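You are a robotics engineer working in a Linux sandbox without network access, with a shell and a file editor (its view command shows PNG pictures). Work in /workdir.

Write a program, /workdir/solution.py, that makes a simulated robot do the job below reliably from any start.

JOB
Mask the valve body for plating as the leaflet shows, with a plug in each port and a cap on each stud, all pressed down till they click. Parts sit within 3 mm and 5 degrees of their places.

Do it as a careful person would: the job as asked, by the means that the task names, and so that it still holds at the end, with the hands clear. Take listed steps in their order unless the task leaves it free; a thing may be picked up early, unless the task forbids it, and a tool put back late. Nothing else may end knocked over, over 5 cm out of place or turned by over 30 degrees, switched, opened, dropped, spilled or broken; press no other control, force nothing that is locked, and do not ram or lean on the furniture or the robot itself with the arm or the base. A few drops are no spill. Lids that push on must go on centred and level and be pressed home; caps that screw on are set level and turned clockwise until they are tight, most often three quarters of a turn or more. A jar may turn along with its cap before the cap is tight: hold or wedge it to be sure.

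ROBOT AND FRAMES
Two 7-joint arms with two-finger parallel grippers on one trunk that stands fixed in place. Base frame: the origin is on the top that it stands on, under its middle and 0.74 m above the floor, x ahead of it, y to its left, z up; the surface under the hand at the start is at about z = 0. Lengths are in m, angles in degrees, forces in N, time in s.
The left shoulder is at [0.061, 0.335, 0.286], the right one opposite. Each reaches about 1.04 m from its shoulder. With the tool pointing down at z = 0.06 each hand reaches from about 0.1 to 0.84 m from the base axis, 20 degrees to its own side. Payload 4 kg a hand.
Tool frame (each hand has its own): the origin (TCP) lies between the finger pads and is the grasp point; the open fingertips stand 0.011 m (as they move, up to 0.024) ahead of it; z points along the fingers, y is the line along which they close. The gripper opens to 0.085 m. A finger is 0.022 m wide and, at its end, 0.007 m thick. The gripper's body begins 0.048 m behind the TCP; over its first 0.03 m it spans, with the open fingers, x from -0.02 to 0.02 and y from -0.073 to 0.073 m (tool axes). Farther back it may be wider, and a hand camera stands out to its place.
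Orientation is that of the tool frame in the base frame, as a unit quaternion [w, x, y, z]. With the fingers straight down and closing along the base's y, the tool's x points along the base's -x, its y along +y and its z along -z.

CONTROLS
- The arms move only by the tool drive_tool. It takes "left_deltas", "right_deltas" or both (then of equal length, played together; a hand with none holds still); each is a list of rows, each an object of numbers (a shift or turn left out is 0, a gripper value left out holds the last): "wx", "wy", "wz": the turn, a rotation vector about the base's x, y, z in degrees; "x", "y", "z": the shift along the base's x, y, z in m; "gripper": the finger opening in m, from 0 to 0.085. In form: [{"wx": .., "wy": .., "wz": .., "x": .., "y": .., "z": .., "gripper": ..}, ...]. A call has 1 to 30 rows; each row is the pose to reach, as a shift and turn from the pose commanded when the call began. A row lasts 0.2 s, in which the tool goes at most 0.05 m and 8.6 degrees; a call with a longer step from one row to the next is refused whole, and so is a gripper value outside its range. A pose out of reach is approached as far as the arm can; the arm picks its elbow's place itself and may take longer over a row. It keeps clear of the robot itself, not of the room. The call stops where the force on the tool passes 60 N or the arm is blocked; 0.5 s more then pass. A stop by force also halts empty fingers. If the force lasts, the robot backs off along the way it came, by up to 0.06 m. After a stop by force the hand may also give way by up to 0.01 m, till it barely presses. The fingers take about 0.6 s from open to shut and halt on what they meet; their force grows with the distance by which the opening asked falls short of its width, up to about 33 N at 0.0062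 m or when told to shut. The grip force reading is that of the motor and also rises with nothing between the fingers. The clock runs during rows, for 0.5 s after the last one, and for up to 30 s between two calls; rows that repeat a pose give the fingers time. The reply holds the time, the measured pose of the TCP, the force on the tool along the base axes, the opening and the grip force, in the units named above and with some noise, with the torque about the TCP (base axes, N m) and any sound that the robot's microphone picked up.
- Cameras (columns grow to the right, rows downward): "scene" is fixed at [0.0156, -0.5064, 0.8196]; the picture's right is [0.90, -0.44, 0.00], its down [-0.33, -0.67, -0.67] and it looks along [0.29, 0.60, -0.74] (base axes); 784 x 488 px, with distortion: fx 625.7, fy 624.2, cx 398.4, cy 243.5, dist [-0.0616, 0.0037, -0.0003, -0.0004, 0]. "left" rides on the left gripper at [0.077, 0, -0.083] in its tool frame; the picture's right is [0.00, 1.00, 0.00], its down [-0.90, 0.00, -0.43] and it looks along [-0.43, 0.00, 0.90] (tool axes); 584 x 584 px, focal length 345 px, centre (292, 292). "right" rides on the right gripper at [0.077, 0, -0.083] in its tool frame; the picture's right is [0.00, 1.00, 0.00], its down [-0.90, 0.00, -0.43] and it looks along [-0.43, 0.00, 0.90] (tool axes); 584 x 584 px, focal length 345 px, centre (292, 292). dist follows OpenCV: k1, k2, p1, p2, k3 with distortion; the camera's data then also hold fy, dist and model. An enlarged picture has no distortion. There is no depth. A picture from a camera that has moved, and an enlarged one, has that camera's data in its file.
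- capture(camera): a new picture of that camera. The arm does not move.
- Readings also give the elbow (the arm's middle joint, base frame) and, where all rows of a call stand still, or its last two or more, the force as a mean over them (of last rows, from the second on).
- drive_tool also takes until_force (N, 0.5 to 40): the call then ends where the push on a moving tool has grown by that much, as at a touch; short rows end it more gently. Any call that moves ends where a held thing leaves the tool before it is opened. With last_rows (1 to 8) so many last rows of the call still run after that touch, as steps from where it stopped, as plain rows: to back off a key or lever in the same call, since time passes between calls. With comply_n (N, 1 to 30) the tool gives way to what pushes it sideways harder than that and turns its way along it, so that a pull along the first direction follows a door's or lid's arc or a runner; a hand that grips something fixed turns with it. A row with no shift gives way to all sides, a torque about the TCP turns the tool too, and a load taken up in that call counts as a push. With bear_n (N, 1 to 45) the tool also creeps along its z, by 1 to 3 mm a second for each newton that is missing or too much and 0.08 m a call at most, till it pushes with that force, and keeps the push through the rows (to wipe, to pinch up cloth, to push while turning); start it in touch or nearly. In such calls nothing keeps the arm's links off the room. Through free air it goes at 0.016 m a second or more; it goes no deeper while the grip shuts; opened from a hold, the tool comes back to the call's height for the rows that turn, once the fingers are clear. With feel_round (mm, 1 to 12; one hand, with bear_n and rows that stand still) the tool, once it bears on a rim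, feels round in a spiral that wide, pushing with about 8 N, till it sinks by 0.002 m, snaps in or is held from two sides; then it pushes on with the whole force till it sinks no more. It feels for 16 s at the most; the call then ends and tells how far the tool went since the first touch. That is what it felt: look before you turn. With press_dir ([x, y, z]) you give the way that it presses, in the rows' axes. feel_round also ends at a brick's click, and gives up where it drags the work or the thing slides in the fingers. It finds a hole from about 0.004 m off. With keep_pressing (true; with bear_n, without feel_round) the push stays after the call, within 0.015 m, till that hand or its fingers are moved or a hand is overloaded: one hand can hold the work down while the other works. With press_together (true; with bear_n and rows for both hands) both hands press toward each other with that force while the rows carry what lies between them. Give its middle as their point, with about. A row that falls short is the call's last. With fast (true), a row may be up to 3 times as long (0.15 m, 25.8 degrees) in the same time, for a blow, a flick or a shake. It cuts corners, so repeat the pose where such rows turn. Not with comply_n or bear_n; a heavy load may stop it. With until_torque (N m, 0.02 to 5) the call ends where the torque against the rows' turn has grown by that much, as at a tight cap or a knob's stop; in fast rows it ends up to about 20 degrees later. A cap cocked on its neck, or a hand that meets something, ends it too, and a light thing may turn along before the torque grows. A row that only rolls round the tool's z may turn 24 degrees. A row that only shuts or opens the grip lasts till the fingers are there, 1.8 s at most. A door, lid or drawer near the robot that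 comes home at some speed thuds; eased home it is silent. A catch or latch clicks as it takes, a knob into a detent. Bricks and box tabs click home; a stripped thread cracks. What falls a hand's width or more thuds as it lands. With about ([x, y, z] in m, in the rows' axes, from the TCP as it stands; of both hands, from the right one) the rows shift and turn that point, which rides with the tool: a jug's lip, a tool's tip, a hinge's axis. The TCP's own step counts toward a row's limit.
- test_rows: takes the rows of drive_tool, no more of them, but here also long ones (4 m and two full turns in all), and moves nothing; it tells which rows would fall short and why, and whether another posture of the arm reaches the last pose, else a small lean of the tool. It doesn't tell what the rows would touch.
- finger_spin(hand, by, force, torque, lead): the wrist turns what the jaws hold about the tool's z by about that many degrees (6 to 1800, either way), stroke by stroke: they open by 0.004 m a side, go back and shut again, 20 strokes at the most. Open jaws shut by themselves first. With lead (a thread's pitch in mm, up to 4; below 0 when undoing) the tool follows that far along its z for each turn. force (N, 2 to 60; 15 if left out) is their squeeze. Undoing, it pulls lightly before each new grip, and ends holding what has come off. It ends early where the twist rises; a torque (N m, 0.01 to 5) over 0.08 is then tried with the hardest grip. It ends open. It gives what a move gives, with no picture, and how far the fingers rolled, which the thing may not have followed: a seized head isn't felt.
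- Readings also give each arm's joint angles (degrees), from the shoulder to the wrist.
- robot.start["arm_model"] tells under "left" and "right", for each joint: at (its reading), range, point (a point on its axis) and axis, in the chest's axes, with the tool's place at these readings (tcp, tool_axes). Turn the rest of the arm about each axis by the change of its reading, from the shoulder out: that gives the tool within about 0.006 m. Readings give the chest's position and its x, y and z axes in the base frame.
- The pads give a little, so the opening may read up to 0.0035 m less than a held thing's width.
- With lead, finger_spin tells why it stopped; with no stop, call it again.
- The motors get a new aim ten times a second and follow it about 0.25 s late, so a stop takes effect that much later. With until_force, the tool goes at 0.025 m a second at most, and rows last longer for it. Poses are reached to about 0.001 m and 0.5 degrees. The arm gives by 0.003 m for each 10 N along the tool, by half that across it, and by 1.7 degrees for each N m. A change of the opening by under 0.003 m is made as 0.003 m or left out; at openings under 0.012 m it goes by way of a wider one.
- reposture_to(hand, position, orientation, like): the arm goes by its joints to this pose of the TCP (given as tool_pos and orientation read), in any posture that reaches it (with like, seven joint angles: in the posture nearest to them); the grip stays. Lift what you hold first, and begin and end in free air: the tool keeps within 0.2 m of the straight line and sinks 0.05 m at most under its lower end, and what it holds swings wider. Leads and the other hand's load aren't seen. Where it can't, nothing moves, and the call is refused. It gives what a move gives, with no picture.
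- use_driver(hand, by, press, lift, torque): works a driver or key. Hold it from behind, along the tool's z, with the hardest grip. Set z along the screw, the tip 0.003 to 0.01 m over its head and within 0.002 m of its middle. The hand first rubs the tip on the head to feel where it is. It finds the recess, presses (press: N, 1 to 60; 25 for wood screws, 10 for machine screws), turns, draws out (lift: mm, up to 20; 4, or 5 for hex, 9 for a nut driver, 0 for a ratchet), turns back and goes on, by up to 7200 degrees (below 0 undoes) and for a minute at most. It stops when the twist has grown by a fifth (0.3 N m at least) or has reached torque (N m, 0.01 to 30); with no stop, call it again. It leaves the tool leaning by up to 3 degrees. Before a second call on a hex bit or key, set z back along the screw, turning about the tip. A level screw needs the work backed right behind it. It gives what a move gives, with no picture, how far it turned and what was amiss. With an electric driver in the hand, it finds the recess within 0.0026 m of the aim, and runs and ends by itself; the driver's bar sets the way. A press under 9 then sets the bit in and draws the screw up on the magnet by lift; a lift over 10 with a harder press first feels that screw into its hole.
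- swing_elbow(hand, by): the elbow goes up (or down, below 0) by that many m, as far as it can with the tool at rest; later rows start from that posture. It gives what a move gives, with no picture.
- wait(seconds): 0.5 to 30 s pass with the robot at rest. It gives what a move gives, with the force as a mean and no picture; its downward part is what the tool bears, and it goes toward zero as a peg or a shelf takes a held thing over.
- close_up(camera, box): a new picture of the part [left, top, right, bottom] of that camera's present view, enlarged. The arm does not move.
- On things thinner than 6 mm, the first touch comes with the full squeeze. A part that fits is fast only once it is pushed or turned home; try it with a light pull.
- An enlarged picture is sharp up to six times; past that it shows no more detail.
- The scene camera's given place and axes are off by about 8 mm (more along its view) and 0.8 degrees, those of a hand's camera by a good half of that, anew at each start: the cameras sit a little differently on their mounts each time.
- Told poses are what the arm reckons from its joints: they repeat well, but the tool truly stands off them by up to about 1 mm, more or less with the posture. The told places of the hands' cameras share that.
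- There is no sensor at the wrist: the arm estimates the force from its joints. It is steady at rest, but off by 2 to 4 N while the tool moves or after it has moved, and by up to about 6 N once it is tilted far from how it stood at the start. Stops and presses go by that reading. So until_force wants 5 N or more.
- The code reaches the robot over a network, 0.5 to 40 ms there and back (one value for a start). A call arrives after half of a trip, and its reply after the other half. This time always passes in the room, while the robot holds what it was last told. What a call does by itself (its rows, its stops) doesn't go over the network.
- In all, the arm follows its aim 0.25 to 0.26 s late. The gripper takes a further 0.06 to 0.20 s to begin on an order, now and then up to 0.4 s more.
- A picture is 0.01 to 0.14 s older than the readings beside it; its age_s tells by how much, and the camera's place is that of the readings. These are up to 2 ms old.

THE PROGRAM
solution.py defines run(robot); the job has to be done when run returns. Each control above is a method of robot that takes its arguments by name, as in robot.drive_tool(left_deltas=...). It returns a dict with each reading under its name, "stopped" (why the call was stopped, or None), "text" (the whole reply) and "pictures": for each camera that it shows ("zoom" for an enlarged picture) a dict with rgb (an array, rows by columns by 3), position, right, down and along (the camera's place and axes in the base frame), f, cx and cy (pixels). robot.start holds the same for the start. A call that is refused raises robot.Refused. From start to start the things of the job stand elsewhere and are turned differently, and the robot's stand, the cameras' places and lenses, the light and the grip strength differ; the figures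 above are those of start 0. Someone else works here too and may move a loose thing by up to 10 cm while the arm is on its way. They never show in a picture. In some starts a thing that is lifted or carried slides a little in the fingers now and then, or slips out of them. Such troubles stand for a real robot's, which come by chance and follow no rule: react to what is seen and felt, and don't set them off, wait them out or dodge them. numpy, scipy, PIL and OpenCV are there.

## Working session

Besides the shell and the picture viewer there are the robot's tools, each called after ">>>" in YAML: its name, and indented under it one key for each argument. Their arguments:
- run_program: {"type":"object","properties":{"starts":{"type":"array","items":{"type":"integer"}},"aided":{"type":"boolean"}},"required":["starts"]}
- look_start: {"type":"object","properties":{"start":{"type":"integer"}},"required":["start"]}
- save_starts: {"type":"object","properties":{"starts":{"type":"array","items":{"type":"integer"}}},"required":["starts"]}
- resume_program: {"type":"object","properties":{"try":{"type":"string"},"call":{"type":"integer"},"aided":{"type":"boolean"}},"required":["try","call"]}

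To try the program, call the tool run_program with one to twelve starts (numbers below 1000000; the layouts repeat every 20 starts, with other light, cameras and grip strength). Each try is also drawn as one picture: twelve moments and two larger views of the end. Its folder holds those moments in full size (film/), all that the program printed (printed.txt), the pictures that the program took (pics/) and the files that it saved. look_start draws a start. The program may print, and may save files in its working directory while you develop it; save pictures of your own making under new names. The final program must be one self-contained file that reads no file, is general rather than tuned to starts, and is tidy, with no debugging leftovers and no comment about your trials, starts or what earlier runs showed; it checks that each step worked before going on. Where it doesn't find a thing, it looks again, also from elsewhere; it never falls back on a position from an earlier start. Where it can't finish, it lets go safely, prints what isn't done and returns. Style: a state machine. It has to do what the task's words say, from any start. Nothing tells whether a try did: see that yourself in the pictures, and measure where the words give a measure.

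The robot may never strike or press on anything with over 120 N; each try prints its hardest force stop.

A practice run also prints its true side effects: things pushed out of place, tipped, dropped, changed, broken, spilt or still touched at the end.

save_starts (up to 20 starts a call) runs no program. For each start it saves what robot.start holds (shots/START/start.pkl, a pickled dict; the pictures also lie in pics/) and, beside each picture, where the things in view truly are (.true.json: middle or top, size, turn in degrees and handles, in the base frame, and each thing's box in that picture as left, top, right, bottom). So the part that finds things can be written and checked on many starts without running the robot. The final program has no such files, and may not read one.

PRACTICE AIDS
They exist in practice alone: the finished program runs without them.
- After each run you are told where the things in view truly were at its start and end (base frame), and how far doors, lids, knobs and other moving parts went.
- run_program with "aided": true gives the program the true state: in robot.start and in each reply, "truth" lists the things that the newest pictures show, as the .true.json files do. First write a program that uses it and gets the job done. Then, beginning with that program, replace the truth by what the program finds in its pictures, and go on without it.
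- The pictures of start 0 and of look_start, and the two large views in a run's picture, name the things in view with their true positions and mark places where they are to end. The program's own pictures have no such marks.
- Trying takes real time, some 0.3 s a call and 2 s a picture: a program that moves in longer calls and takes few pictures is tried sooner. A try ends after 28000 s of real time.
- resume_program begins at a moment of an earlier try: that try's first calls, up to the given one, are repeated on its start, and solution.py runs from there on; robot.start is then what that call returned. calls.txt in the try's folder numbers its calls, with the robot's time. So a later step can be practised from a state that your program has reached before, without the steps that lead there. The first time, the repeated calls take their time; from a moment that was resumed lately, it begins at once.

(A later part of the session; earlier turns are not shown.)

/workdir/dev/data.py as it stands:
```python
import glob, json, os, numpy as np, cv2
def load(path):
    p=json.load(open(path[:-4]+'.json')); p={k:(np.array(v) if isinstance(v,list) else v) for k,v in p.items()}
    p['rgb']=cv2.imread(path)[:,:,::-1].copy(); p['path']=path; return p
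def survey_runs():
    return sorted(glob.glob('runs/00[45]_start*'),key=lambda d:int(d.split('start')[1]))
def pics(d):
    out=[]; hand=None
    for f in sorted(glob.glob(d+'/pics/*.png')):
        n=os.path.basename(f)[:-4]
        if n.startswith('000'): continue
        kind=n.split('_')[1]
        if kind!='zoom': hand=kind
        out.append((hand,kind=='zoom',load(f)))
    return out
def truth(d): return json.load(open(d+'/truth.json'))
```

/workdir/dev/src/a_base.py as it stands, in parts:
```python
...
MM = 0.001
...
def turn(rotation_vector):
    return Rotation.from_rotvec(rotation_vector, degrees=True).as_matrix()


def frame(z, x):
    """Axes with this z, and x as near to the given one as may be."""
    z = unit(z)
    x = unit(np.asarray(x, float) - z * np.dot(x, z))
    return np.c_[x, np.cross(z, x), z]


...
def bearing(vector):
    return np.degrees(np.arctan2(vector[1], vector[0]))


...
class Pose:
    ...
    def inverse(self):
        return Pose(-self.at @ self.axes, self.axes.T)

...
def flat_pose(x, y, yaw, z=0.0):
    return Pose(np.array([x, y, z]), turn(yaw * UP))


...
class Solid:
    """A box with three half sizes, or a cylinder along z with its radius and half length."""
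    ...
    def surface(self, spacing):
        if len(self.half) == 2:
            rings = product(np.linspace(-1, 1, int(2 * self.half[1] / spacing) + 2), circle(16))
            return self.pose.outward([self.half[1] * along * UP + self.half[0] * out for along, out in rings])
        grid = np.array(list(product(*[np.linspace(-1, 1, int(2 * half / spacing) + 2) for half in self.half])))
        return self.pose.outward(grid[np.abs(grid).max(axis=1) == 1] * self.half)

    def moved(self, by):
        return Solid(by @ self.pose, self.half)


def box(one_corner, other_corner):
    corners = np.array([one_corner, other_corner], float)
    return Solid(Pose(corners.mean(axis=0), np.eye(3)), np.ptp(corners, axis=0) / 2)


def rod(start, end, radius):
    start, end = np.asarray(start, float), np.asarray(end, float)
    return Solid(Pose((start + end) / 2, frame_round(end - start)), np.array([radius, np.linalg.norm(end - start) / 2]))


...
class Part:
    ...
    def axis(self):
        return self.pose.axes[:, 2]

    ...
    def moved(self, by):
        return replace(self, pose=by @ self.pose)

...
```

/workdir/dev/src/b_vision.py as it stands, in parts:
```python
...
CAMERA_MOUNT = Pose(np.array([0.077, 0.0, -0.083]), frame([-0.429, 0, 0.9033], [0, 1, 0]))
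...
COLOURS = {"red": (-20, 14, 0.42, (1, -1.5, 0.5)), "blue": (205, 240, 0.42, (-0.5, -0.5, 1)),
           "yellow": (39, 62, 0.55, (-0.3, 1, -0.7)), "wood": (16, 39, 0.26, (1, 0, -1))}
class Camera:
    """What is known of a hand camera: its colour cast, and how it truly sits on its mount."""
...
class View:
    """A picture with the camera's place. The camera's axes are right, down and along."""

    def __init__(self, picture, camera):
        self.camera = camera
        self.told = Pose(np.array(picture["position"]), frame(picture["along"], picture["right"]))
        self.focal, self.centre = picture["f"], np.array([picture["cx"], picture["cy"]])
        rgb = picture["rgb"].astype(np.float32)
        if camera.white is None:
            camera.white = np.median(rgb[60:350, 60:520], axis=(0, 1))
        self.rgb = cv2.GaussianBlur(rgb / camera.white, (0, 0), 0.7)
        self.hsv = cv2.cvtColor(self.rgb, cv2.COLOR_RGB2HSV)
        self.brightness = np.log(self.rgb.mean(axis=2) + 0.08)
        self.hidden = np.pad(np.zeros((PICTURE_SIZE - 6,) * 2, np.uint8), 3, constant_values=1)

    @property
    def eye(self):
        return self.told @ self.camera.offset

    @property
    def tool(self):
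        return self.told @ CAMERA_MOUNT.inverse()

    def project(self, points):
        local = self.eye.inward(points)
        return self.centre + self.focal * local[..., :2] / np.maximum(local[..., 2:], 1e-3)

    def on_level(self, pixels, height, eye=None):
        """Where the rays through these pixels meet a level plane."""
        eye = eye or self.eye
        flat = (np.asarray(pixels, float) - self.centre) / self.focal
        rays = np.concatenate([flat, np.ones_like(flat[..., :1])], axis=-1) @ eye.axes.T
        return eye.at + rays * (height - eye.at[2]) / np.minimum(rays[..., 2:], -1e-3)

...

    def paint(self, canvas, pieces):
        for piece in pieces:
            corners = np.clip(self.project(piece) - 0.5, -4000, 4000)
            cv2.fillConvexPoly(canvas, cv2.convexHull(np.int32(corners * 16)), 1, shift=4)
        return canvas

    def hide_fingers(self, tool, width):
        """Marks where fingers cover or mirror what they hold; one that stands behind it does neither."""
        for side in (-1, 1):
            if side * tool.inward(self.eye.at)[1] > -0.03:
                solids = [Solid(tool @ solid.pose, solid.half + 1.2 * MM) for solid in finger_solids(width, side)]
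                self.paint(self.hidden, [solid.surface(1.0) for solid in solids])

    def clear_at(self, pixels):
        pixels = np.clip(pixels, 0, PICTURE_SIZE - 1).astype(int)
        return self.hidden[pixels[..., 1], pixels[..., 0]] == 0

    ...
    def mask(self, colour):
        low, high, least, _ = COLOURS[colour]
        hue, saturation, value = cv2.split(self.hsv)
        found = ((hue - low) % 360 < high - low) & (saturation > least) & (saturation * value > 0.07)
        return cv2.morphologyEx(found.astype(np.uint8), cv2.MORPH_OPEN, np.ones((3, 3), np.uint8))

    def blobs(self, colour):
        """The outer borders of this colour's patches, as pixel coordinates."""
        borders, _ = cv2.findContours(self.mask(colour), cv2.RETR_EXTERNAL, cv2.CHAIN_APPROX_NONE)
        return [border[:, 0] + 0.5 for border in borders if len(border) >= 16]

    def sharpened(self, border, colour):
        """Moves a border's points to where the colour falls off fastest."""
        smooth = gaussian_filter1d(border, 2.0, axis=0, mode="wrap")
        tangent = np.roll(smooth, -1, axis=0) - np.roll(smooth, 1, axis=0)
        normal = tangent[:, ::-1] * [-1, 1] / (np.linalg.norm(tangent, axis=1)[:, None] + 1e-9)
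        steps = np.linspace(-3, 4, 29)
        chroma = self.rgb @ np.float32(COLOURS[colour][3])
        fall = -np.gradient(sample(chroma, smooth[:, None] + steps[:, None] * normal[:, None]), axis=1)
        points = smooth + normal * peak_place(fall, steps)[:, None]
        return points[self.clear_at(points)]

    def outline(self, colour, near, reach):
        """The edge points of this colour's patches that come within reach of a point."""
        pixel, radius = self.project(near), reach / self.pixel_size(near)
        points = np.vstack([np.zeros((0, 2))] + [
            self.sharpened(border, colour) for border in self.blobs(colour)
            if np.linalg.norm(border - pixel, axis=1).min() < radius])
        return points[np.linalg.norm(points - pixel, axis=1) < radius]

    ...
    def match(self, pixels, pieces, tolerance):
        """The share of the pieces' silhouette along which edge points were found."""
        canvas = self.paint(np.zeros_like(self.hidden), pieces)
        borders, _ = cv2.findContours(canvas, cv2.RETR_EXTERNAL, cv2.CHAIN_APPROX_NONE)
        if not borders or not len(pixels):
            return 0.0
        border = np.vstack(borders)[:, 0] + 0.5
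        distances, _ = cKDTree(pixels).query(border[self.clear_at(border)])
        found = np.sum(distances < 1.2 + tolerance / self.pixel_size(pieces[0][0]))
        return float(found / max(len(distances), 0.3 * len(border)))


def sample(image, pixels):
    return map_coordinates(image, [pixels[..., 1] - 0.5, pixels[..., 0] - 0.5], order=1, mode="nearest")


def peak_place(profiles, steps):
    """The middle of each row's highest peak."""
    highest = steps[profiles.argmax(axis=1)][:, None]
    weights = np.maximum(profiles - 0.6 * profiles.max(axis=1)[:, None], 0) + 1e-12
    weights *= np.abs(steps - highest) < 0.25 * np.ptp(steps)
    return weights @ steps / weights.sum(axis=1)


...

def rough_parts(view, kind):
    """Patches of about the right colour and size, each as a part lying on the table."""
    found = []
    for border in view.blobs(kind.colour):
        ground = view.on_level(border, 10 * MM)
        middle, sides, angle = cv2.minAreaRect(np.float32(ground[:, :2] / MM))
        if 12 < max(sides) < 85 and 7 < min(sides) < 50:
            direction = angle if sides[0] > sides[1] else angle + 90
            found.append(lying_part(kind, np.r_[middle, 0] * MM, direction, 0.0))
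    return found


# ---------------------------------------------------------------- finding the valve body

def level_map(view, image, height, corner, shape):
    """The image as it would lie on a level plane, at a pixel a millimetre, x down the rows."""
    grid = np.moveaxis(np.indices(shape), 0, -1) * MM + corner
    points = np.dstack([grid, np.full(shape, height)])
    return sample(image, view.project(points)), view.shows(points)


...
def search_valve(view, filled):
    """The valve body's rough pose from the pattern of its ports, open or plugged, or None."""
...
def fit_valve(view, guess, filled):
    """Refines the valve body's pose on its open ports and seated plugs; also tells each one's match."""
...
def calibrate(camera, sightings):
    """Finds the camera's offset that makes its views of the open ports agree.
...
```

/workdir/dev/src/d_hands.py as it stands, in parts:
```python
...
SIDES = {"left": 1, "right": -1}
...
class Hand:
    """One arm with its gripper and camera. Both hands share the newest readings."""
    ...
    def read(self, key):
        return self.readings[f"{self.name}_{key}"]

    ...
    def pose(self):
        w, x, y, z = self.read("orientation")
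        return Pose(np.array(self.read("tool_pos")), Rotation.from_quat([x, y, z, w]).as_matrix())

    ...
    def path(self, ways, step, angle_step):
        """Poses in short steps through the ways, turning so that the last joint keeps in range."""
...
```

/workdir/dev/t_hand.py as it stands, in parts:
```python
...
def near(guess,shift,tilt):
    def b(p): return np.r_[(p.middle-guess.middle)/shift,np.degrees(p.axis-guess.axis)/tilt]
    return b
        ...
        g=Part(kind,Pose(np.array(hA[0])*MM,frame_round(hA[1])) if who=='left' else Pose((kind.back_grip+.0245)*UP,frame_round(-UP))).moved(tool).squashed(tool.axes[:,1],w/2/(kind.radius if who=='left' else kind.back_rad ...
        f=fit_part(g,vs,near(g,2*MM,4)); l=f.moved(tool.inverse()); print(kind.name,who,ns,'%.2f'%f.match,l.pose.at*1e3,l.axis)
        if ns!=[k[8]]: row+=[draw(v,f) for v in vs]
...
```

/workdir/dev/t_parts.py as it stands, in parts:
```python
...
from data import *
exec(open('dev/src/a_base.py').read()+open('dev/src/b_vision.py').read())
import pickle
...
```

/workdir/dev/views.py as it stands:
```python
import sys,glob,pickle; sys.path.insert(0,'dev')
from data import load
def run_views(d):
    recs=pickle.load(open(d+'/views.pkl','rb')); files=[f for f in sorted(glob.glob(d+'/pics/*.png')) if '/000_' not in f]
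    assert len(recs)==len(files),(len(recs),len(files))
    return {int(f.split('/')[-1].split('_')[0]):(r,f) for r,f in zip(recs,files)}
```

View /workdir/dev/a.png

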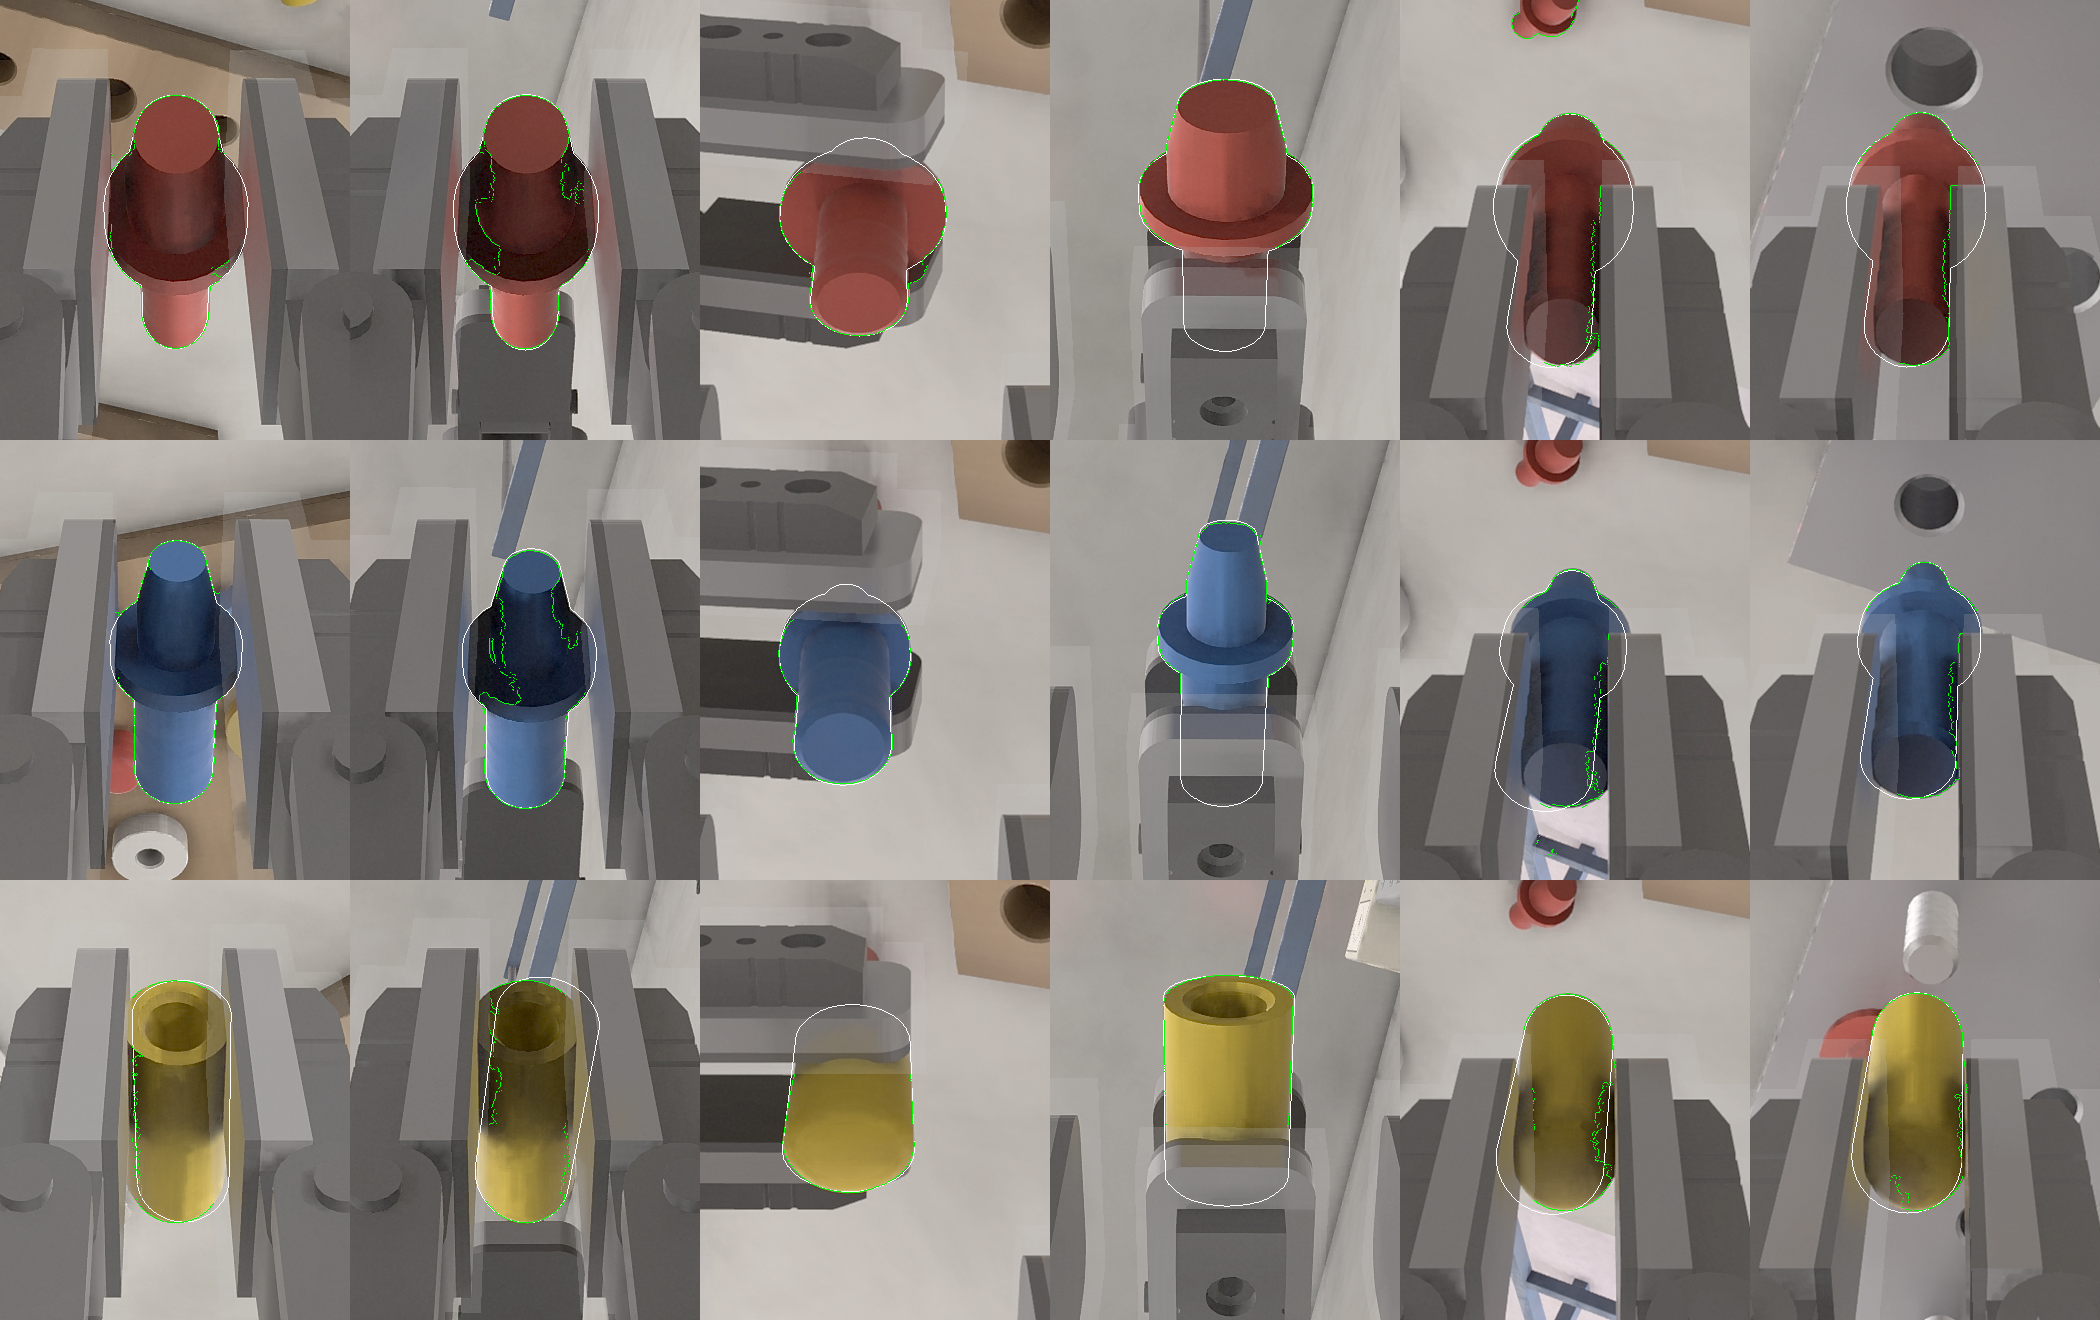

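```bash
cd /workdir && python3 - <<'EOF'
s=open('dev/src/b_vision.py').read()
a=s.index("    def sharpened"); b=s.index("    def outline")
s=s[:a]+'''    def sharpened(self, border, colour):
        """Moves a border's points to where the colour falls off fastest; shadows' soft borders drop out."""
        smooth = gaussian_filter1d(border, 2.0, axis=0, mode="wrap")
        tangent = np.roll(smooth, -1, axis=0) - np.roll(smooth, 1, axis=0)
        normal = tangent[:, ::-1] * [-1, 1] / (np.linalg.norm(tangent, axis=1)[:, None] + 1e-9)
        steps = np.linspace(-3.5, 3.5, 29)
        chroma = sample(self.rgb @ np.float32(COLOURS[colour][3]), smooth[:, None] + steps[:, None] * normal[:, None])
        points = smooth + normal * peak_place(-np.gradient(chroma, axis=1), steps)[:, None]
        return points[self.clear_at(points) & (chroma[:, -1] < 0.5 * chroma.max(axis=1))]

'''+s[b:]
open('dev/src/b_vision.py','w').write(s)
s=open('dev/t_hand.py').read()
s=s.replace("def b(p): return np.r_[(p.middle-guess.middle)/shift,np.degrees(p.axis-guess.axis)/tilt]","def b(p): l=p.moved(guess.pose.inverse()); return np.r_[(p.middle-guess.middle)/shift,np.degrees(l.axis[:2])/[tilt,0.5]]")
s=s.replace("near(g,2*MM,4)","near(g,1*MM,2)")
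open('dev/t_hand.py','w').write(s)
EOF
python3 dev/t_hand.py; python3 -c "
import cv2; im=cv2.imread('dev/a.png'); cv2.imwrite('dev/a.png',cv2.resize(im,None,fx=.75,fy=.75,interpolation=cv2.INTER_AREA))"
```

```text
large plug left [80] 0.90 [ 9.2   0.9  11.24] [-0.97  0.01  0.23]
large plug left [90, 91] 0.93 [ 9.39 -0.43 11.03] [-0.97  0.01  0.23]
large plug right [103, 104] 0.87 [-0.14 -1.13 48.42] [ 0.01 -0.   -1.  ]
large plug right [104] 0.74 [ 0.25 -1.06 48.02] [ 0.01 -0.01 -1.  ]
large plug right [112] 0.86 [ 1.02 -1.76 48.52] [-0.   -0.01 -1.  ]
small plug left [159] 0.96 [ 9.24  1.07 14.53] [-0.99 -0.    0.11]
small plug left [169, 170] 0.91 [ 9.05 -0.19 11.94] [-0.99 -0.    0.15]
small plug right [181, 182] 0.76 [ 0.53 -0.92 48.93] [-0.01 -0.01 -1.  ]
small plug right [182] 0.61 [ 0.87 -0.85 48.59] [-0.01 -0.   -1.  ]
small plug right [190] 0.72 [ 2.29 -1.33 49.95] [-0.   -0.01 -1.  ]
cap left [239] 0.63 [ 2.19  1.61 19.16] [-1.   -0.01 -0.05]
cap left [248, 249] 0.97 [ 3.93 -0.06 15.12] [-1.    0.    0.03]
cap right [260, 261] 0.84 [-0.63 -1.34 42.99] [ 0.01 -0.01 -1.  ]
cap right [261] 0.95 [ 0.29 -1.26 41.53] [ 0.06  0.   -1.  ]
cap right [269] 0.80 [ 1.36 -2.   41.53] [ 0.03 -0.01 -1.  ]
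```

View /workdir/dev/a.png

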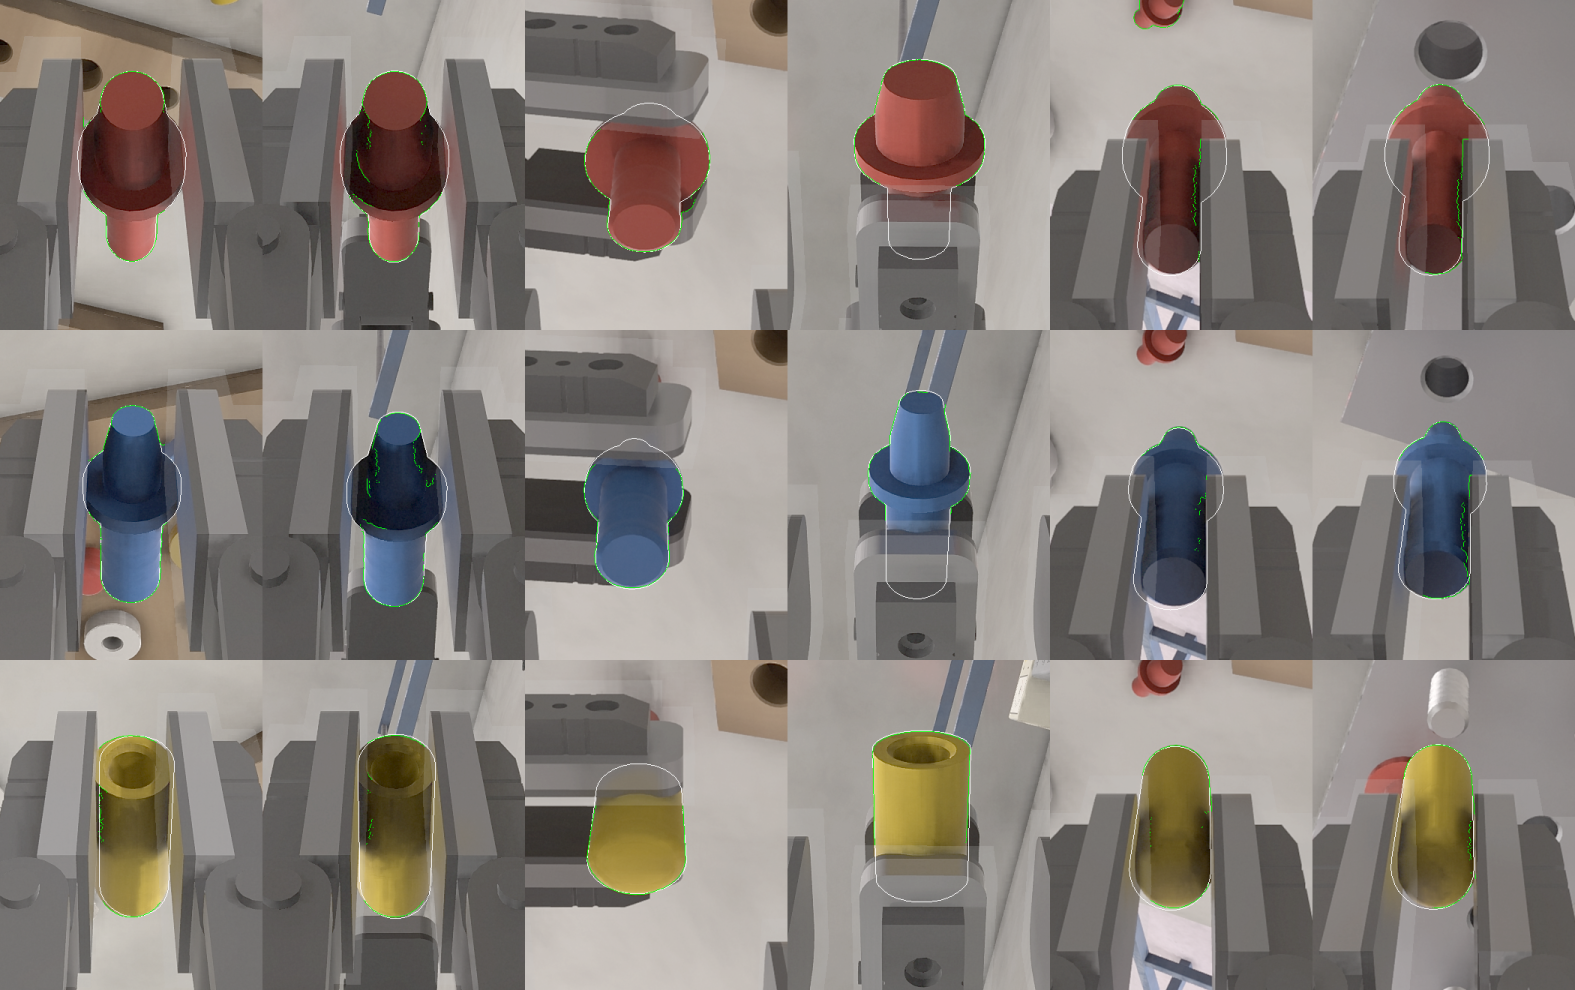

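```bash
cd /workdir && cat > dev/t_rig.py <<'EOF'
import sys; sys.path.insert(0,'dev')
from views import *
exec(''.join(open(f'dev/src/{n}.py').read() for n in ('a_base','b_vision','d_hands')))
np.set_printoptions(precision=2,suppress=True,linewidth=190)
V=run_views('runs/008_start0')
for n in (14,20,30,40,71,80,90,91,104,112,182,190,261,269):
    if n not in V: continue
    r,f=V[n]; h=Hand(None,r['hand'],r['rd']); d=(h.pose@CAMERA_MOUNT).inverse()@Pose(*r['told']); p=load(f)
    print(n,r['hand'],d.at*1e3,Rotation.from_matrix(d.axes).as_rotvec(degrees=True),'f',p['f'],p['cx'],p['cy'],p.get('age_s'),'tq',h.read('torque'))
ims=[]
for a in (104,112,182,190,261,269):
    p=load(V[a][1]); s=1000/p['f']; M=np.float32([[s,0,150-p['cx']*s],[0,s,100-p['cy']*s]]); ims.append(cv2.warpAffine(p['rgb'][:,:,::-1],M,(400,440)))
cv2.imwrite('dev/a.png',np.hstack([np.dstack([ims[i].max(2),ims[i+1].max(2),ims[i+1].max(2)]) for i in (0,2,4)]).astype(float).clip(0,170)*1.5)
print(V[104][0]['off'])
EOF
python3 dev/t_rig.py
```

```text
20 right [ 0.67 -0.35  1.12] [-0.01 -0.11 -0.13] f 672.0 292.0 321.2 0.044 tq [-0.14, -0.27, -0.01]
40 left [ 0.22 -0.55 -0.59] [-0.02 -0.03  0.02] f 345.2 292.0 292.0 0.021 tq [-0.33, -0.21, 0.18]
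71 left [ 0.63  0.67 -0.58] [-0.14  0.08 -0.01] f 1292.4 280.8 164.7 0.042 tq [-0.08, -0.2, 0.01]
80 left [ 0.48  0.55 -0.38] [-0.11  0.1  -0.03] f 960.0 283.7 13.9 0.018 tq [0.13, -0.24, -0.13]
90 left [-0.82  0.68  0.07] [-0.1   0.06 -0.1 ] f 960.0 283.7 13.9 0.025 tq [0.53, -0.12, 0.15]
91 right [-0.17 -0.52  1.56] [-0.2  -0.03 -0.08] f 1214.5 330.7 256.8 0.018 tq [-0.1, 0.03, 0.13]
104 right [-0.14 -0.39  1.32] [-0.19  0.   -0.06] f 916.4 323.9 106.2 0.042 tq [-0.13, -0.28, 0.04]
112 right [-0.81 -0.83  0.74] [-0.04 -0.03 -0.06] f 916.4 323.9 106.2 0.024 tq [-0.16, -0.12, 0.0]
182 right [ 0.11 -0.43  1.3 ] [-0.22  0.02  0.06] f 916.4 326.5 114.1 0.031 tq [-0.15, -0.06, 0.05]
190 right [-0.7  -1.17  0.85] [-0.19  0.04 -0.08] f 916.4 326.5 114.1 0.017 tq [0.13, 0.02, 0.18]
261 right [-0.26 -0.44  1.25] [-0.15  0.04  0.01] f 908.2 323.6 100.0 0.045 tq [-0.11, 0.12, 0.11]
269 right [-0.76 -0.9   0.9 ] [-0.05 -0.04 -0.04] f 908.2 323.6 100.0 0.017 tq [-0.04, -0.36, 0.11]
(array([ 0.  , -0.  ,  0.01]), array([[ 1.  ,  0.  ,  0.01],
       [-0.  ,  1.  ,  0.  ],
       [-0.01, -0.  ,  1.  ]]))[ WARN:0@0.499] global loadsave.cpp:1063 imwrite_ Unsupported depth image for selected encoder is fallbacked to CV_8U.
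```

View /workdir/dev/a.png

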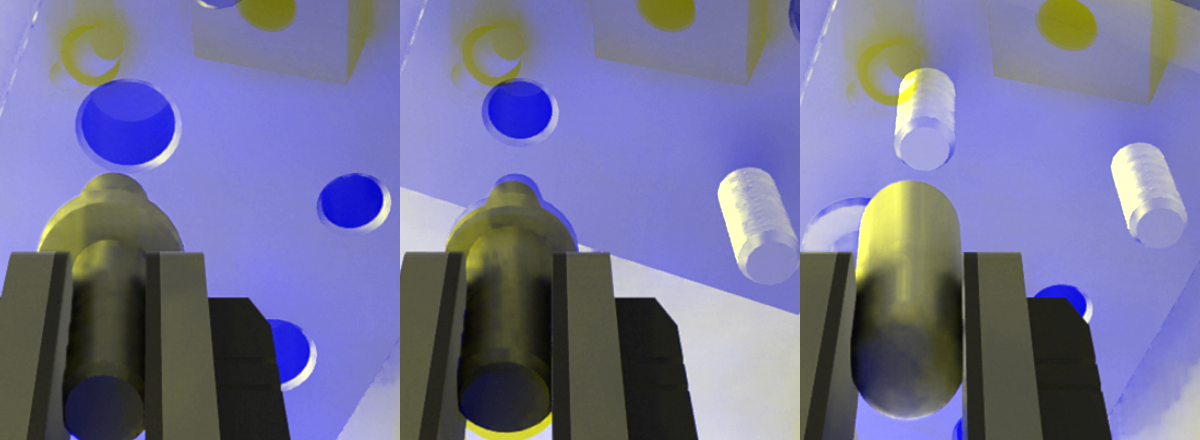

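```bash
cd /workdir && cat > dev/t_rig2.py <<'EOF'
import sys; sys.path.insert(0,'dev')
from views import *
exec(''.join(open(f'dev/src/{n}.py').read() for n in ('a_base','b_vision','d_hands')))
np.set_printoptions(precision=2,suppress=True,linewidth=190)
V=run_views('runs/008_start0'); keys=sorted(V)
for hand in SIDES:
    for n in keys[:10]+keys[10::3]:
        r,f=V[n]
        if r['hand']!=hand: continue
        h=Hand(None,r['hand'],r['rd']); a=h.pose@CAMERA_MOUNT; b=Pose(*r['told'])
        print(n,hand,'cam',(b.at-a.at)*1e3,'tcp',((b@CAMERA_MOUNT.inverse()).at-h.pose.at)*1e3,Rotation.from_matrix(b.axes@a.axes.T).as_rotvec(degrees=True),h.pose.at)
    for mode in ('told','tool'):
        cam=Camera(); sight=[]
        for n in keys[:10]:
            r,f=V[n]
            if r['hand']!=hand: continue
            v=View(load(f),cam)
            if mode=='tool': v.told=Hand(None,hand,r['rd']).pose@CAMERA_MOUNT
            if 'zoom' in f: sight.append((v,fit_valve(v,search_valve(v,set())[1],set())[0]))
        val,e=calibrate(cam,sight); each=np.array([(fit_valve(v,val,set())[0].at-val.at)[:2] for v,_ in sight])
        print('   ',mode,val.at*1e3,bearing(val.axes[:,0]),'e %.2f'%(e*1e3),'off',cam.offset.at*1e3,Rotation.from_matrix(cam.offset.axes).as_rotvec(degrees=True),(each*1e3).ravel())
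EOF
python3 dev/t_rig2.py
```

```text
40 left cam [-0.56  0.21  0.59] tcp [-0.51  0.15  0.61] [-0.03 -0.02 -0.02] [0.36 0.15 0.34]
45 left cam [-0.08  0.07  0.84] tcp [-0.28  0.06  0.78] [-0.03  0.09  0.09] [ 0.21 -0.07  0.13]
48 left cam [-0.1   0.25  0.99] tcp [-0.17  0.25  0.93] [-0.06  0.03  0.06] [ 0.19 -0.07  0.15]
53 left cam [-0.36  0.37  0.58] tcp [-0.64  0.45  0.73] [0.08 0.12 0.08] [ 0.17 -0.08  0.2 ]
57 left cam [-0.69  0.1   0.7 ] tcp [-0.91 -0.04  0.93] [-0.03  0.17  0.07] [ 0.16 -0.08  0.15]
67 left cam [-0.4   0.35  0.64] tcp [-0.36  0.36  0.67] [-0.03 -0.03  0.04] [ 0.33 -0.01  0.21]
90 left cam [-0.61  0.09  0.87] tcp [-0.4   0.19  0.99] [-0.09  0.11  0.06] [0.3  0.08 0.18]
99 left cam [-0.61 -0.01  0.87] tcp [-0.4   0.09  0.99] [-0.09  0.11  0.06] [0.3  0.08 0.18]
150 left cam [-0.83  0.3   1.02] tcp [-0.8   0.36  1.08] [ 0.05 -0.01 -0.02] [0.3  0.15 0.08]
181 left cam [-0.5   0.14  0.96] tcp [-0.36  0.21  1.08] [-0.07  0.02  0.07] [0.31 0.12 0.19]
239 left cam [-0.5  -0.08  0.71] tcp [-0.52  0.    0.77] [ 0.03 -0.03  0.06] [ 0.33 -0.08  0.23]
    told [172.15 -78.8   42.03] 45.35424436184541 e 0.16 off [-1.56 -1.71 -2.17] [-0.02  0.04 -0.34] [ 0.04 -0.14  0.03  0.15 -0.02 -0.04 -0.01  0.02]
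    tool [172.94 -78.8   41.13] 45.15361131301584 e 0.14 off [-1.75 -1.75 -2.  ] [-0.15  0.06 -0.21] [ 0.13 -0.06 -0.05  0.1   0.01 -0.07 -0.04  0.02]
17 right cam [-0.51  0.61 -1.39] tcp [-0.36  0.74 -1.34] [ 0.04 -0.08  0.09] [ 0.36 -0.15  0.34]
20 right cam [-0.04  0.76 -1.12] tcp [-0.08  0.63 -1.11] [-0.11  0.04  0.13] [ 0.21 -0.1   0.13]
24 right cam [-0.19  0.69 -1.2 ] tcp [-0.12  0.69 -1.14] [-0.01 -0.05  0.01] [ 0.19 -0.09  0.15]
28 right cam [-0.66  0.81 -0.91] tcp [-0.68  0.56 -0.7 ] [-0.14  0.08  0.07] [ 0.17 -0.08  0.2 ]
32 right cam [-0.67  0.75 -1.38] tcp [-0.85  0.68 -1.25] [0.06 0.08 0.12] [ 0.16 -0.07  0.15]
111 right cam [-0.57  0.72 -1.03] tcp [-0.62  0.67 -0.96] [-0.02  0.07  0.04] [ 0.17 -0.05  0.12]
134 right cam [-0.38  0.33 -0.95] tcp [-0.61  0.25 -0.79] [-0.04  0.18  0.03] [ 0.17 -0.05  0.07]
170 right cam [-0.56  0.72 -1.3 ] tcp [-0.69  0.7  -1.09] [0.05 0.11 0.04] [0.32 0.03 0.25]
190 right cam [-0.36  0.91 -1.27] tcp [-0.36  0.61 -1.01] [-0.18  0.08  0.08] [ 0.12 -0.1   0.12]
219 right cam [-0.27  0.62 -1.12] tcp [-0.38  0.54 -1.01] [-0.04  0.1   0.04] [ 0.12 -0.1   0.13]
255 right cam [-0.51  0.5  -0.98] tcp [-0.7   0.46 -0.68] [0.01 0.18 0.03] [0.31 0.05 0.2 ]
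261 right cam [-0.41  0.79 -1.02] tcp [-0.58  0.64 -0.82] [-0.02  0.13  0.08] [0.31 0.05 0.2 ]
274 right cam [-0.15  0.38 -1.25] tcp [-0.28  0.19 -1.03] [-0.11  0.15  0.07] [ 0.19 -0.02  0.11]
    told [172.12 -77.74  40.74] 45.3278951765254 e 0.33 off [ 2.92 -2.87  7.68] [-0.05  0.54 -0.13] [ 0.31 -0.25 -0.1   0.07 -0.05  0.07 -0.08 -0.07]
    tool [172.69 -78.41  41.27] 44.91115537266406 e 0.21 off [ 3.58 -3.46  8.08] [-0.29  0.33  0.1 ] [ 0.13 -0.07 -0.14 -0.07 -0.02  0.08 -0.14 -0.08]
```

```bash
cd /workdir && python3 - <<'EOF'
s=open('dev/src/b_vision.py').read()
s=s.replace('''    """A picture with the camera's place. The camera's axes are right, down and along."""

    def __init__(self, picture, camera):
        self.camera = camera
        self.told = Pose(np.array(picture["position"]), frame(picture["along"], picture["right"]))
''','''    """A picture with the camera's place. The camera's axes are right, down and along."""

    def __init__(self, picture, camera, tcp):
        self.camera = camera
        self.told = Pose(tcp, frame(picture["along"], picture["right"]) @ CAMERA_MOUNT.axes.T) @ CAMERA_MOUNT
''')
s=s.replace('''    @property
    def tool(self):
        return self.told @ CAMERA_MOUNT.inverse()

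''','')
a=s.index("    def blobs"); b=s.index("    def sharpened")
s=s[:a]+s[b:]
s=s.replace("for border in self.blobs(colour)\n","for border in borders(self.mask(colour))\n")
s=s.replace('''        canvas = self.paint(np.zeros_like(self.hidden), pieces)
        borders, _ = cv2.findContours(canvas, cv2.RETR_EXTERNAL, cv2.CHAIN_APPROX_NONE)
        if not borders or not len(pixels):
            return 0.0
        border = np.vstack(borders)[:, 0] + 0.5
''','''        border = np.vstack([np.zeros((0, 2))] + borders(self.silhouette(pieces)))
        if not len(border) or not len(pixels):
            return 0.0
''')
s=s.replace('''    def paint(self, canvas, pieces):
        for piece in pieces:''','''    def silhouette(self, pieces):
        canvas = np.zeros_like(self.hidden)
        for piece in pieces:''')
s=s.replace("self.paint(self.hidden, [solid.surface(1.0) for solid in solids])","self.hidden |= self.silhouette([solid.surface(1.0) for solid in solids])")
s=s.replace('''def sample(image, pixels):''','''def borders(mask):
    """The outer borders of a mask's patches, as pixel coordinates."""
    found, _ = cv2.findContours(mask, cv2.RETR_EXTERNAL, cv2.CHAIN_APPROX_NONE)
    return [border[:, 0] + 0.5 for border in found if len(border) >= 16]


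def grown(mask, pixels):
    return cv2.dilate(mask, np.ones((2 * pixels + 1,) * 2, np.uint8))


def sample(image, pixels):''')
a=s.index("def rough_parts"); b=s.index("# ---------------------------------------------------------------- finding the valve body")
s=s[:a]+'''def patches(view, mask, height):
    """Each patch of a mask as a box of this height on the table, its x along its longer side."""
    found = []
    for border in borders(mask):
        middle, sides, angle = cv2.minAreaRect(np.float32(view.on_level(border, 12 * MM)[:, :2] / MM))
        pose = flat_pose(*np.array(middle) * MM, angle + 90 * (sides[0] < sides[1]), height / 2)
        found.append(Solid(pose, np.array([max(sides) * MM, min(sides) * MM, height]) / 2))
    return found


'''+s[b:]
open('dev/src/b_vision.py','w').write(s)
EOF
cat > dev/src/c_room.py <<'EOF'

# ---------------------------------------------------------------- the room

# The mast's foot, bracket, plate and pole, and the columns of the arms.
ROBOT_SOLIDS = [rod((0, 0, 0), (0, 0, 0.045), 0.049), box((-0.04, -0.032, 0), (0.04, 0.032, 0.09)),
                box((-0.1, -0.028, 0.085), (0.076, 0.028, 0.112)), rod((-0.022, 0, 0.085), (-0.2, 0, 0.7), 0.02),
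                rod((0.06, 0.33, 0), (0.06, 0.33, 0.75), 0.05), rod((0.06, -0.33, 0), (0.06, -0.33, 0.75), 0.05)]
LEAFLET_NEAREST, LEAFLET_WIDTH, LEAFLET_LEAN = 0.39, 0.42, 28


def leaflet_solid(foot):
    """The leaflet as a wall that leans back from its foot and runs on to either side."""
    return box((0, -0.7, -0.1), (0.2, 0.7, 0.31)).moved(foot @ Pose(np.zeros(3), turn([0, LEAFLET_LEAN, 0])))


def find_leaflet(views):
    """The foot of the leaflet: the nearest long straight step from the table up to white."""
    corner, shape, window = np.array([0.3, -0.48]), (300, 960), int(LEAFLET_WIDTH / MM)
    steps = np.zeros(shape, np.float32)
    for view in views:
        brightness, shown = level_map(view, view.brightness, 0.0, corner, shape)
        saturation, _ = level_map(view, view.hsv[..., 1], 0.0, corner, shape)
        plain = 1 - grown(np.uint8((saturation > 0.25) | ~shown), 4)
        steps = np.maximum(steps, np.clip(gaussian_filter1d(brightness, 1.5, axis=0, order=1) / 0.03, 0, 1) * plain)
    lines = []
    for slope in np.linspace(-0.35, 0.35, 141):
        shear = np.float32([[1, 0, 0], [slope, 1, -slope * shape[1] / 2]])
        straight = cv2.warpAffine(steps, shear, shape[::-1], flags=cv2.INTER_LINEAR | cv2.WARP_INVERSE_MAP)
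        scores = cv2.blur(straight, (window, 1), borderType=cv2.BORDER_CONSTANT).max(axis=1)
        lines += [(score, row, slope) for row, score in enumerate(scores) if score > 0.5]
    if not lines:
        return flat_pose(LEAFLET_NEAREST, 0, 0)
    _, row, slope = max(lines, key=lambda line: line[0] - line[1] / 150)
    return flat_pose(corner[0] + row * MM, 0, -np.degrees(np.arctan(slope)))
EOF
cat > dev/common.py <<'EOF'
import sys,time,pickle,os; sys.path.insert(0,'dev')
from data import *
exec(''.join(open(f).read() for f in sorted(glob.glob('dev/src/*.py'))))
np.set_printoptions(precision=2,suppress=True,linewidth=190)
_cals=pickle.load(open('dev/cals.pkl','rb'))
def old_view(d,h,p,width=0.085):
    cam=Camera(); cam.white,a,b=_cals[d,h]; cam.offset=Pose(a,b)
    tool=Pose(p['position'],frame(p['along'],p['right']))@CAMERA_MOUNT.inverse()
    v=View(p,cam,tool.at); v.hide_fingers(tool,width); v.raw=p['rgb']; return v
EOF
cat > dev/t_leaf.py <<'EOF'
exec(open('dev/common.py').read())
for d in survey_runs():
    L=[t for t in truth(d) if t['name']=='masking leaflet'][0]; a=np.radians(L['yaw']+90); n=np.array([np.cos(a),np.sin(a)])
    x0=(np.array(L['centre'][:2])@n-L['size'][1]/2)/n[0]
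    vs=[old_view(d,h,p) for h,z,p in pics(d) if not z]; t=time.time(); f=find_leaflet(vs)
    print(d,'true %.3f %.0f'%(x0,L['yaw']+90),'found %.3f %.1f'%(f.at[0],bearing(f.axes[:,0])),[round(find_leaflet([v]).at[0],3) for v in vs[::2]],'%.1fs'%(time.time()-t))
EOF
python3 dev/t_leaf.py | sed 's/np.float64//g'
```

```text
runs/005_start0 true 0.486 -6 found 0.382 -6.0 [(0.485), (0.485)] 0.8s
runs/005_start1 true 0.471 -1 found 0.343 -19.3 [(0.472), (0.475)] 0.7s
runs/005_start2 true 0.431 -9 found 0.341 -4.6 [(0.43), (0.339)] 0.7s
runs/005_start6 true 0.392 -4 found 0.392 -4.3 [(0.391), (0.39)] 0.7s
runs/005_start7 true 0.443 -1 found 0.389 -6.0 [(0.443), (0.389)] 0.7s
runs/005_start8 true 0.443 -3 found 0.311 -0.9 [(0.445), (0.319)] 0.7s
runs/005_start9 true 0.411 0 found 0.322 -7.1 [(0.336), (0.409)] 0.7s
runs/005_start11 true 0.459 2 found 0.380 -6.3 [(0.457), (0.458)] 0.8s
runs/005_start12 true 0.445 -8 found 0.333 -4.6 [(0.444), (0.333)] 0.7s
runs/004_start13 true 0.405 7 found 0.327 -5.4 [(0.328), (0.403)] 0.7s
runs/005_start14 true 0.491 -5 found 0.493 -4.6 [(0.39), (0.491)] 0.7s
runs/004_start17 true 0.410 -10 found 0.332 -4.3 [(0.411), (0.332)] 0.7s
runs/005_start18 true 0.467 -2 found 0.471 -2.0 [(0.468), (0.469)] 0.7s
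runs/005_start19 true 0.445 5 found 0.445 5.1 [(0.444), (0.39)] 0.7s
```

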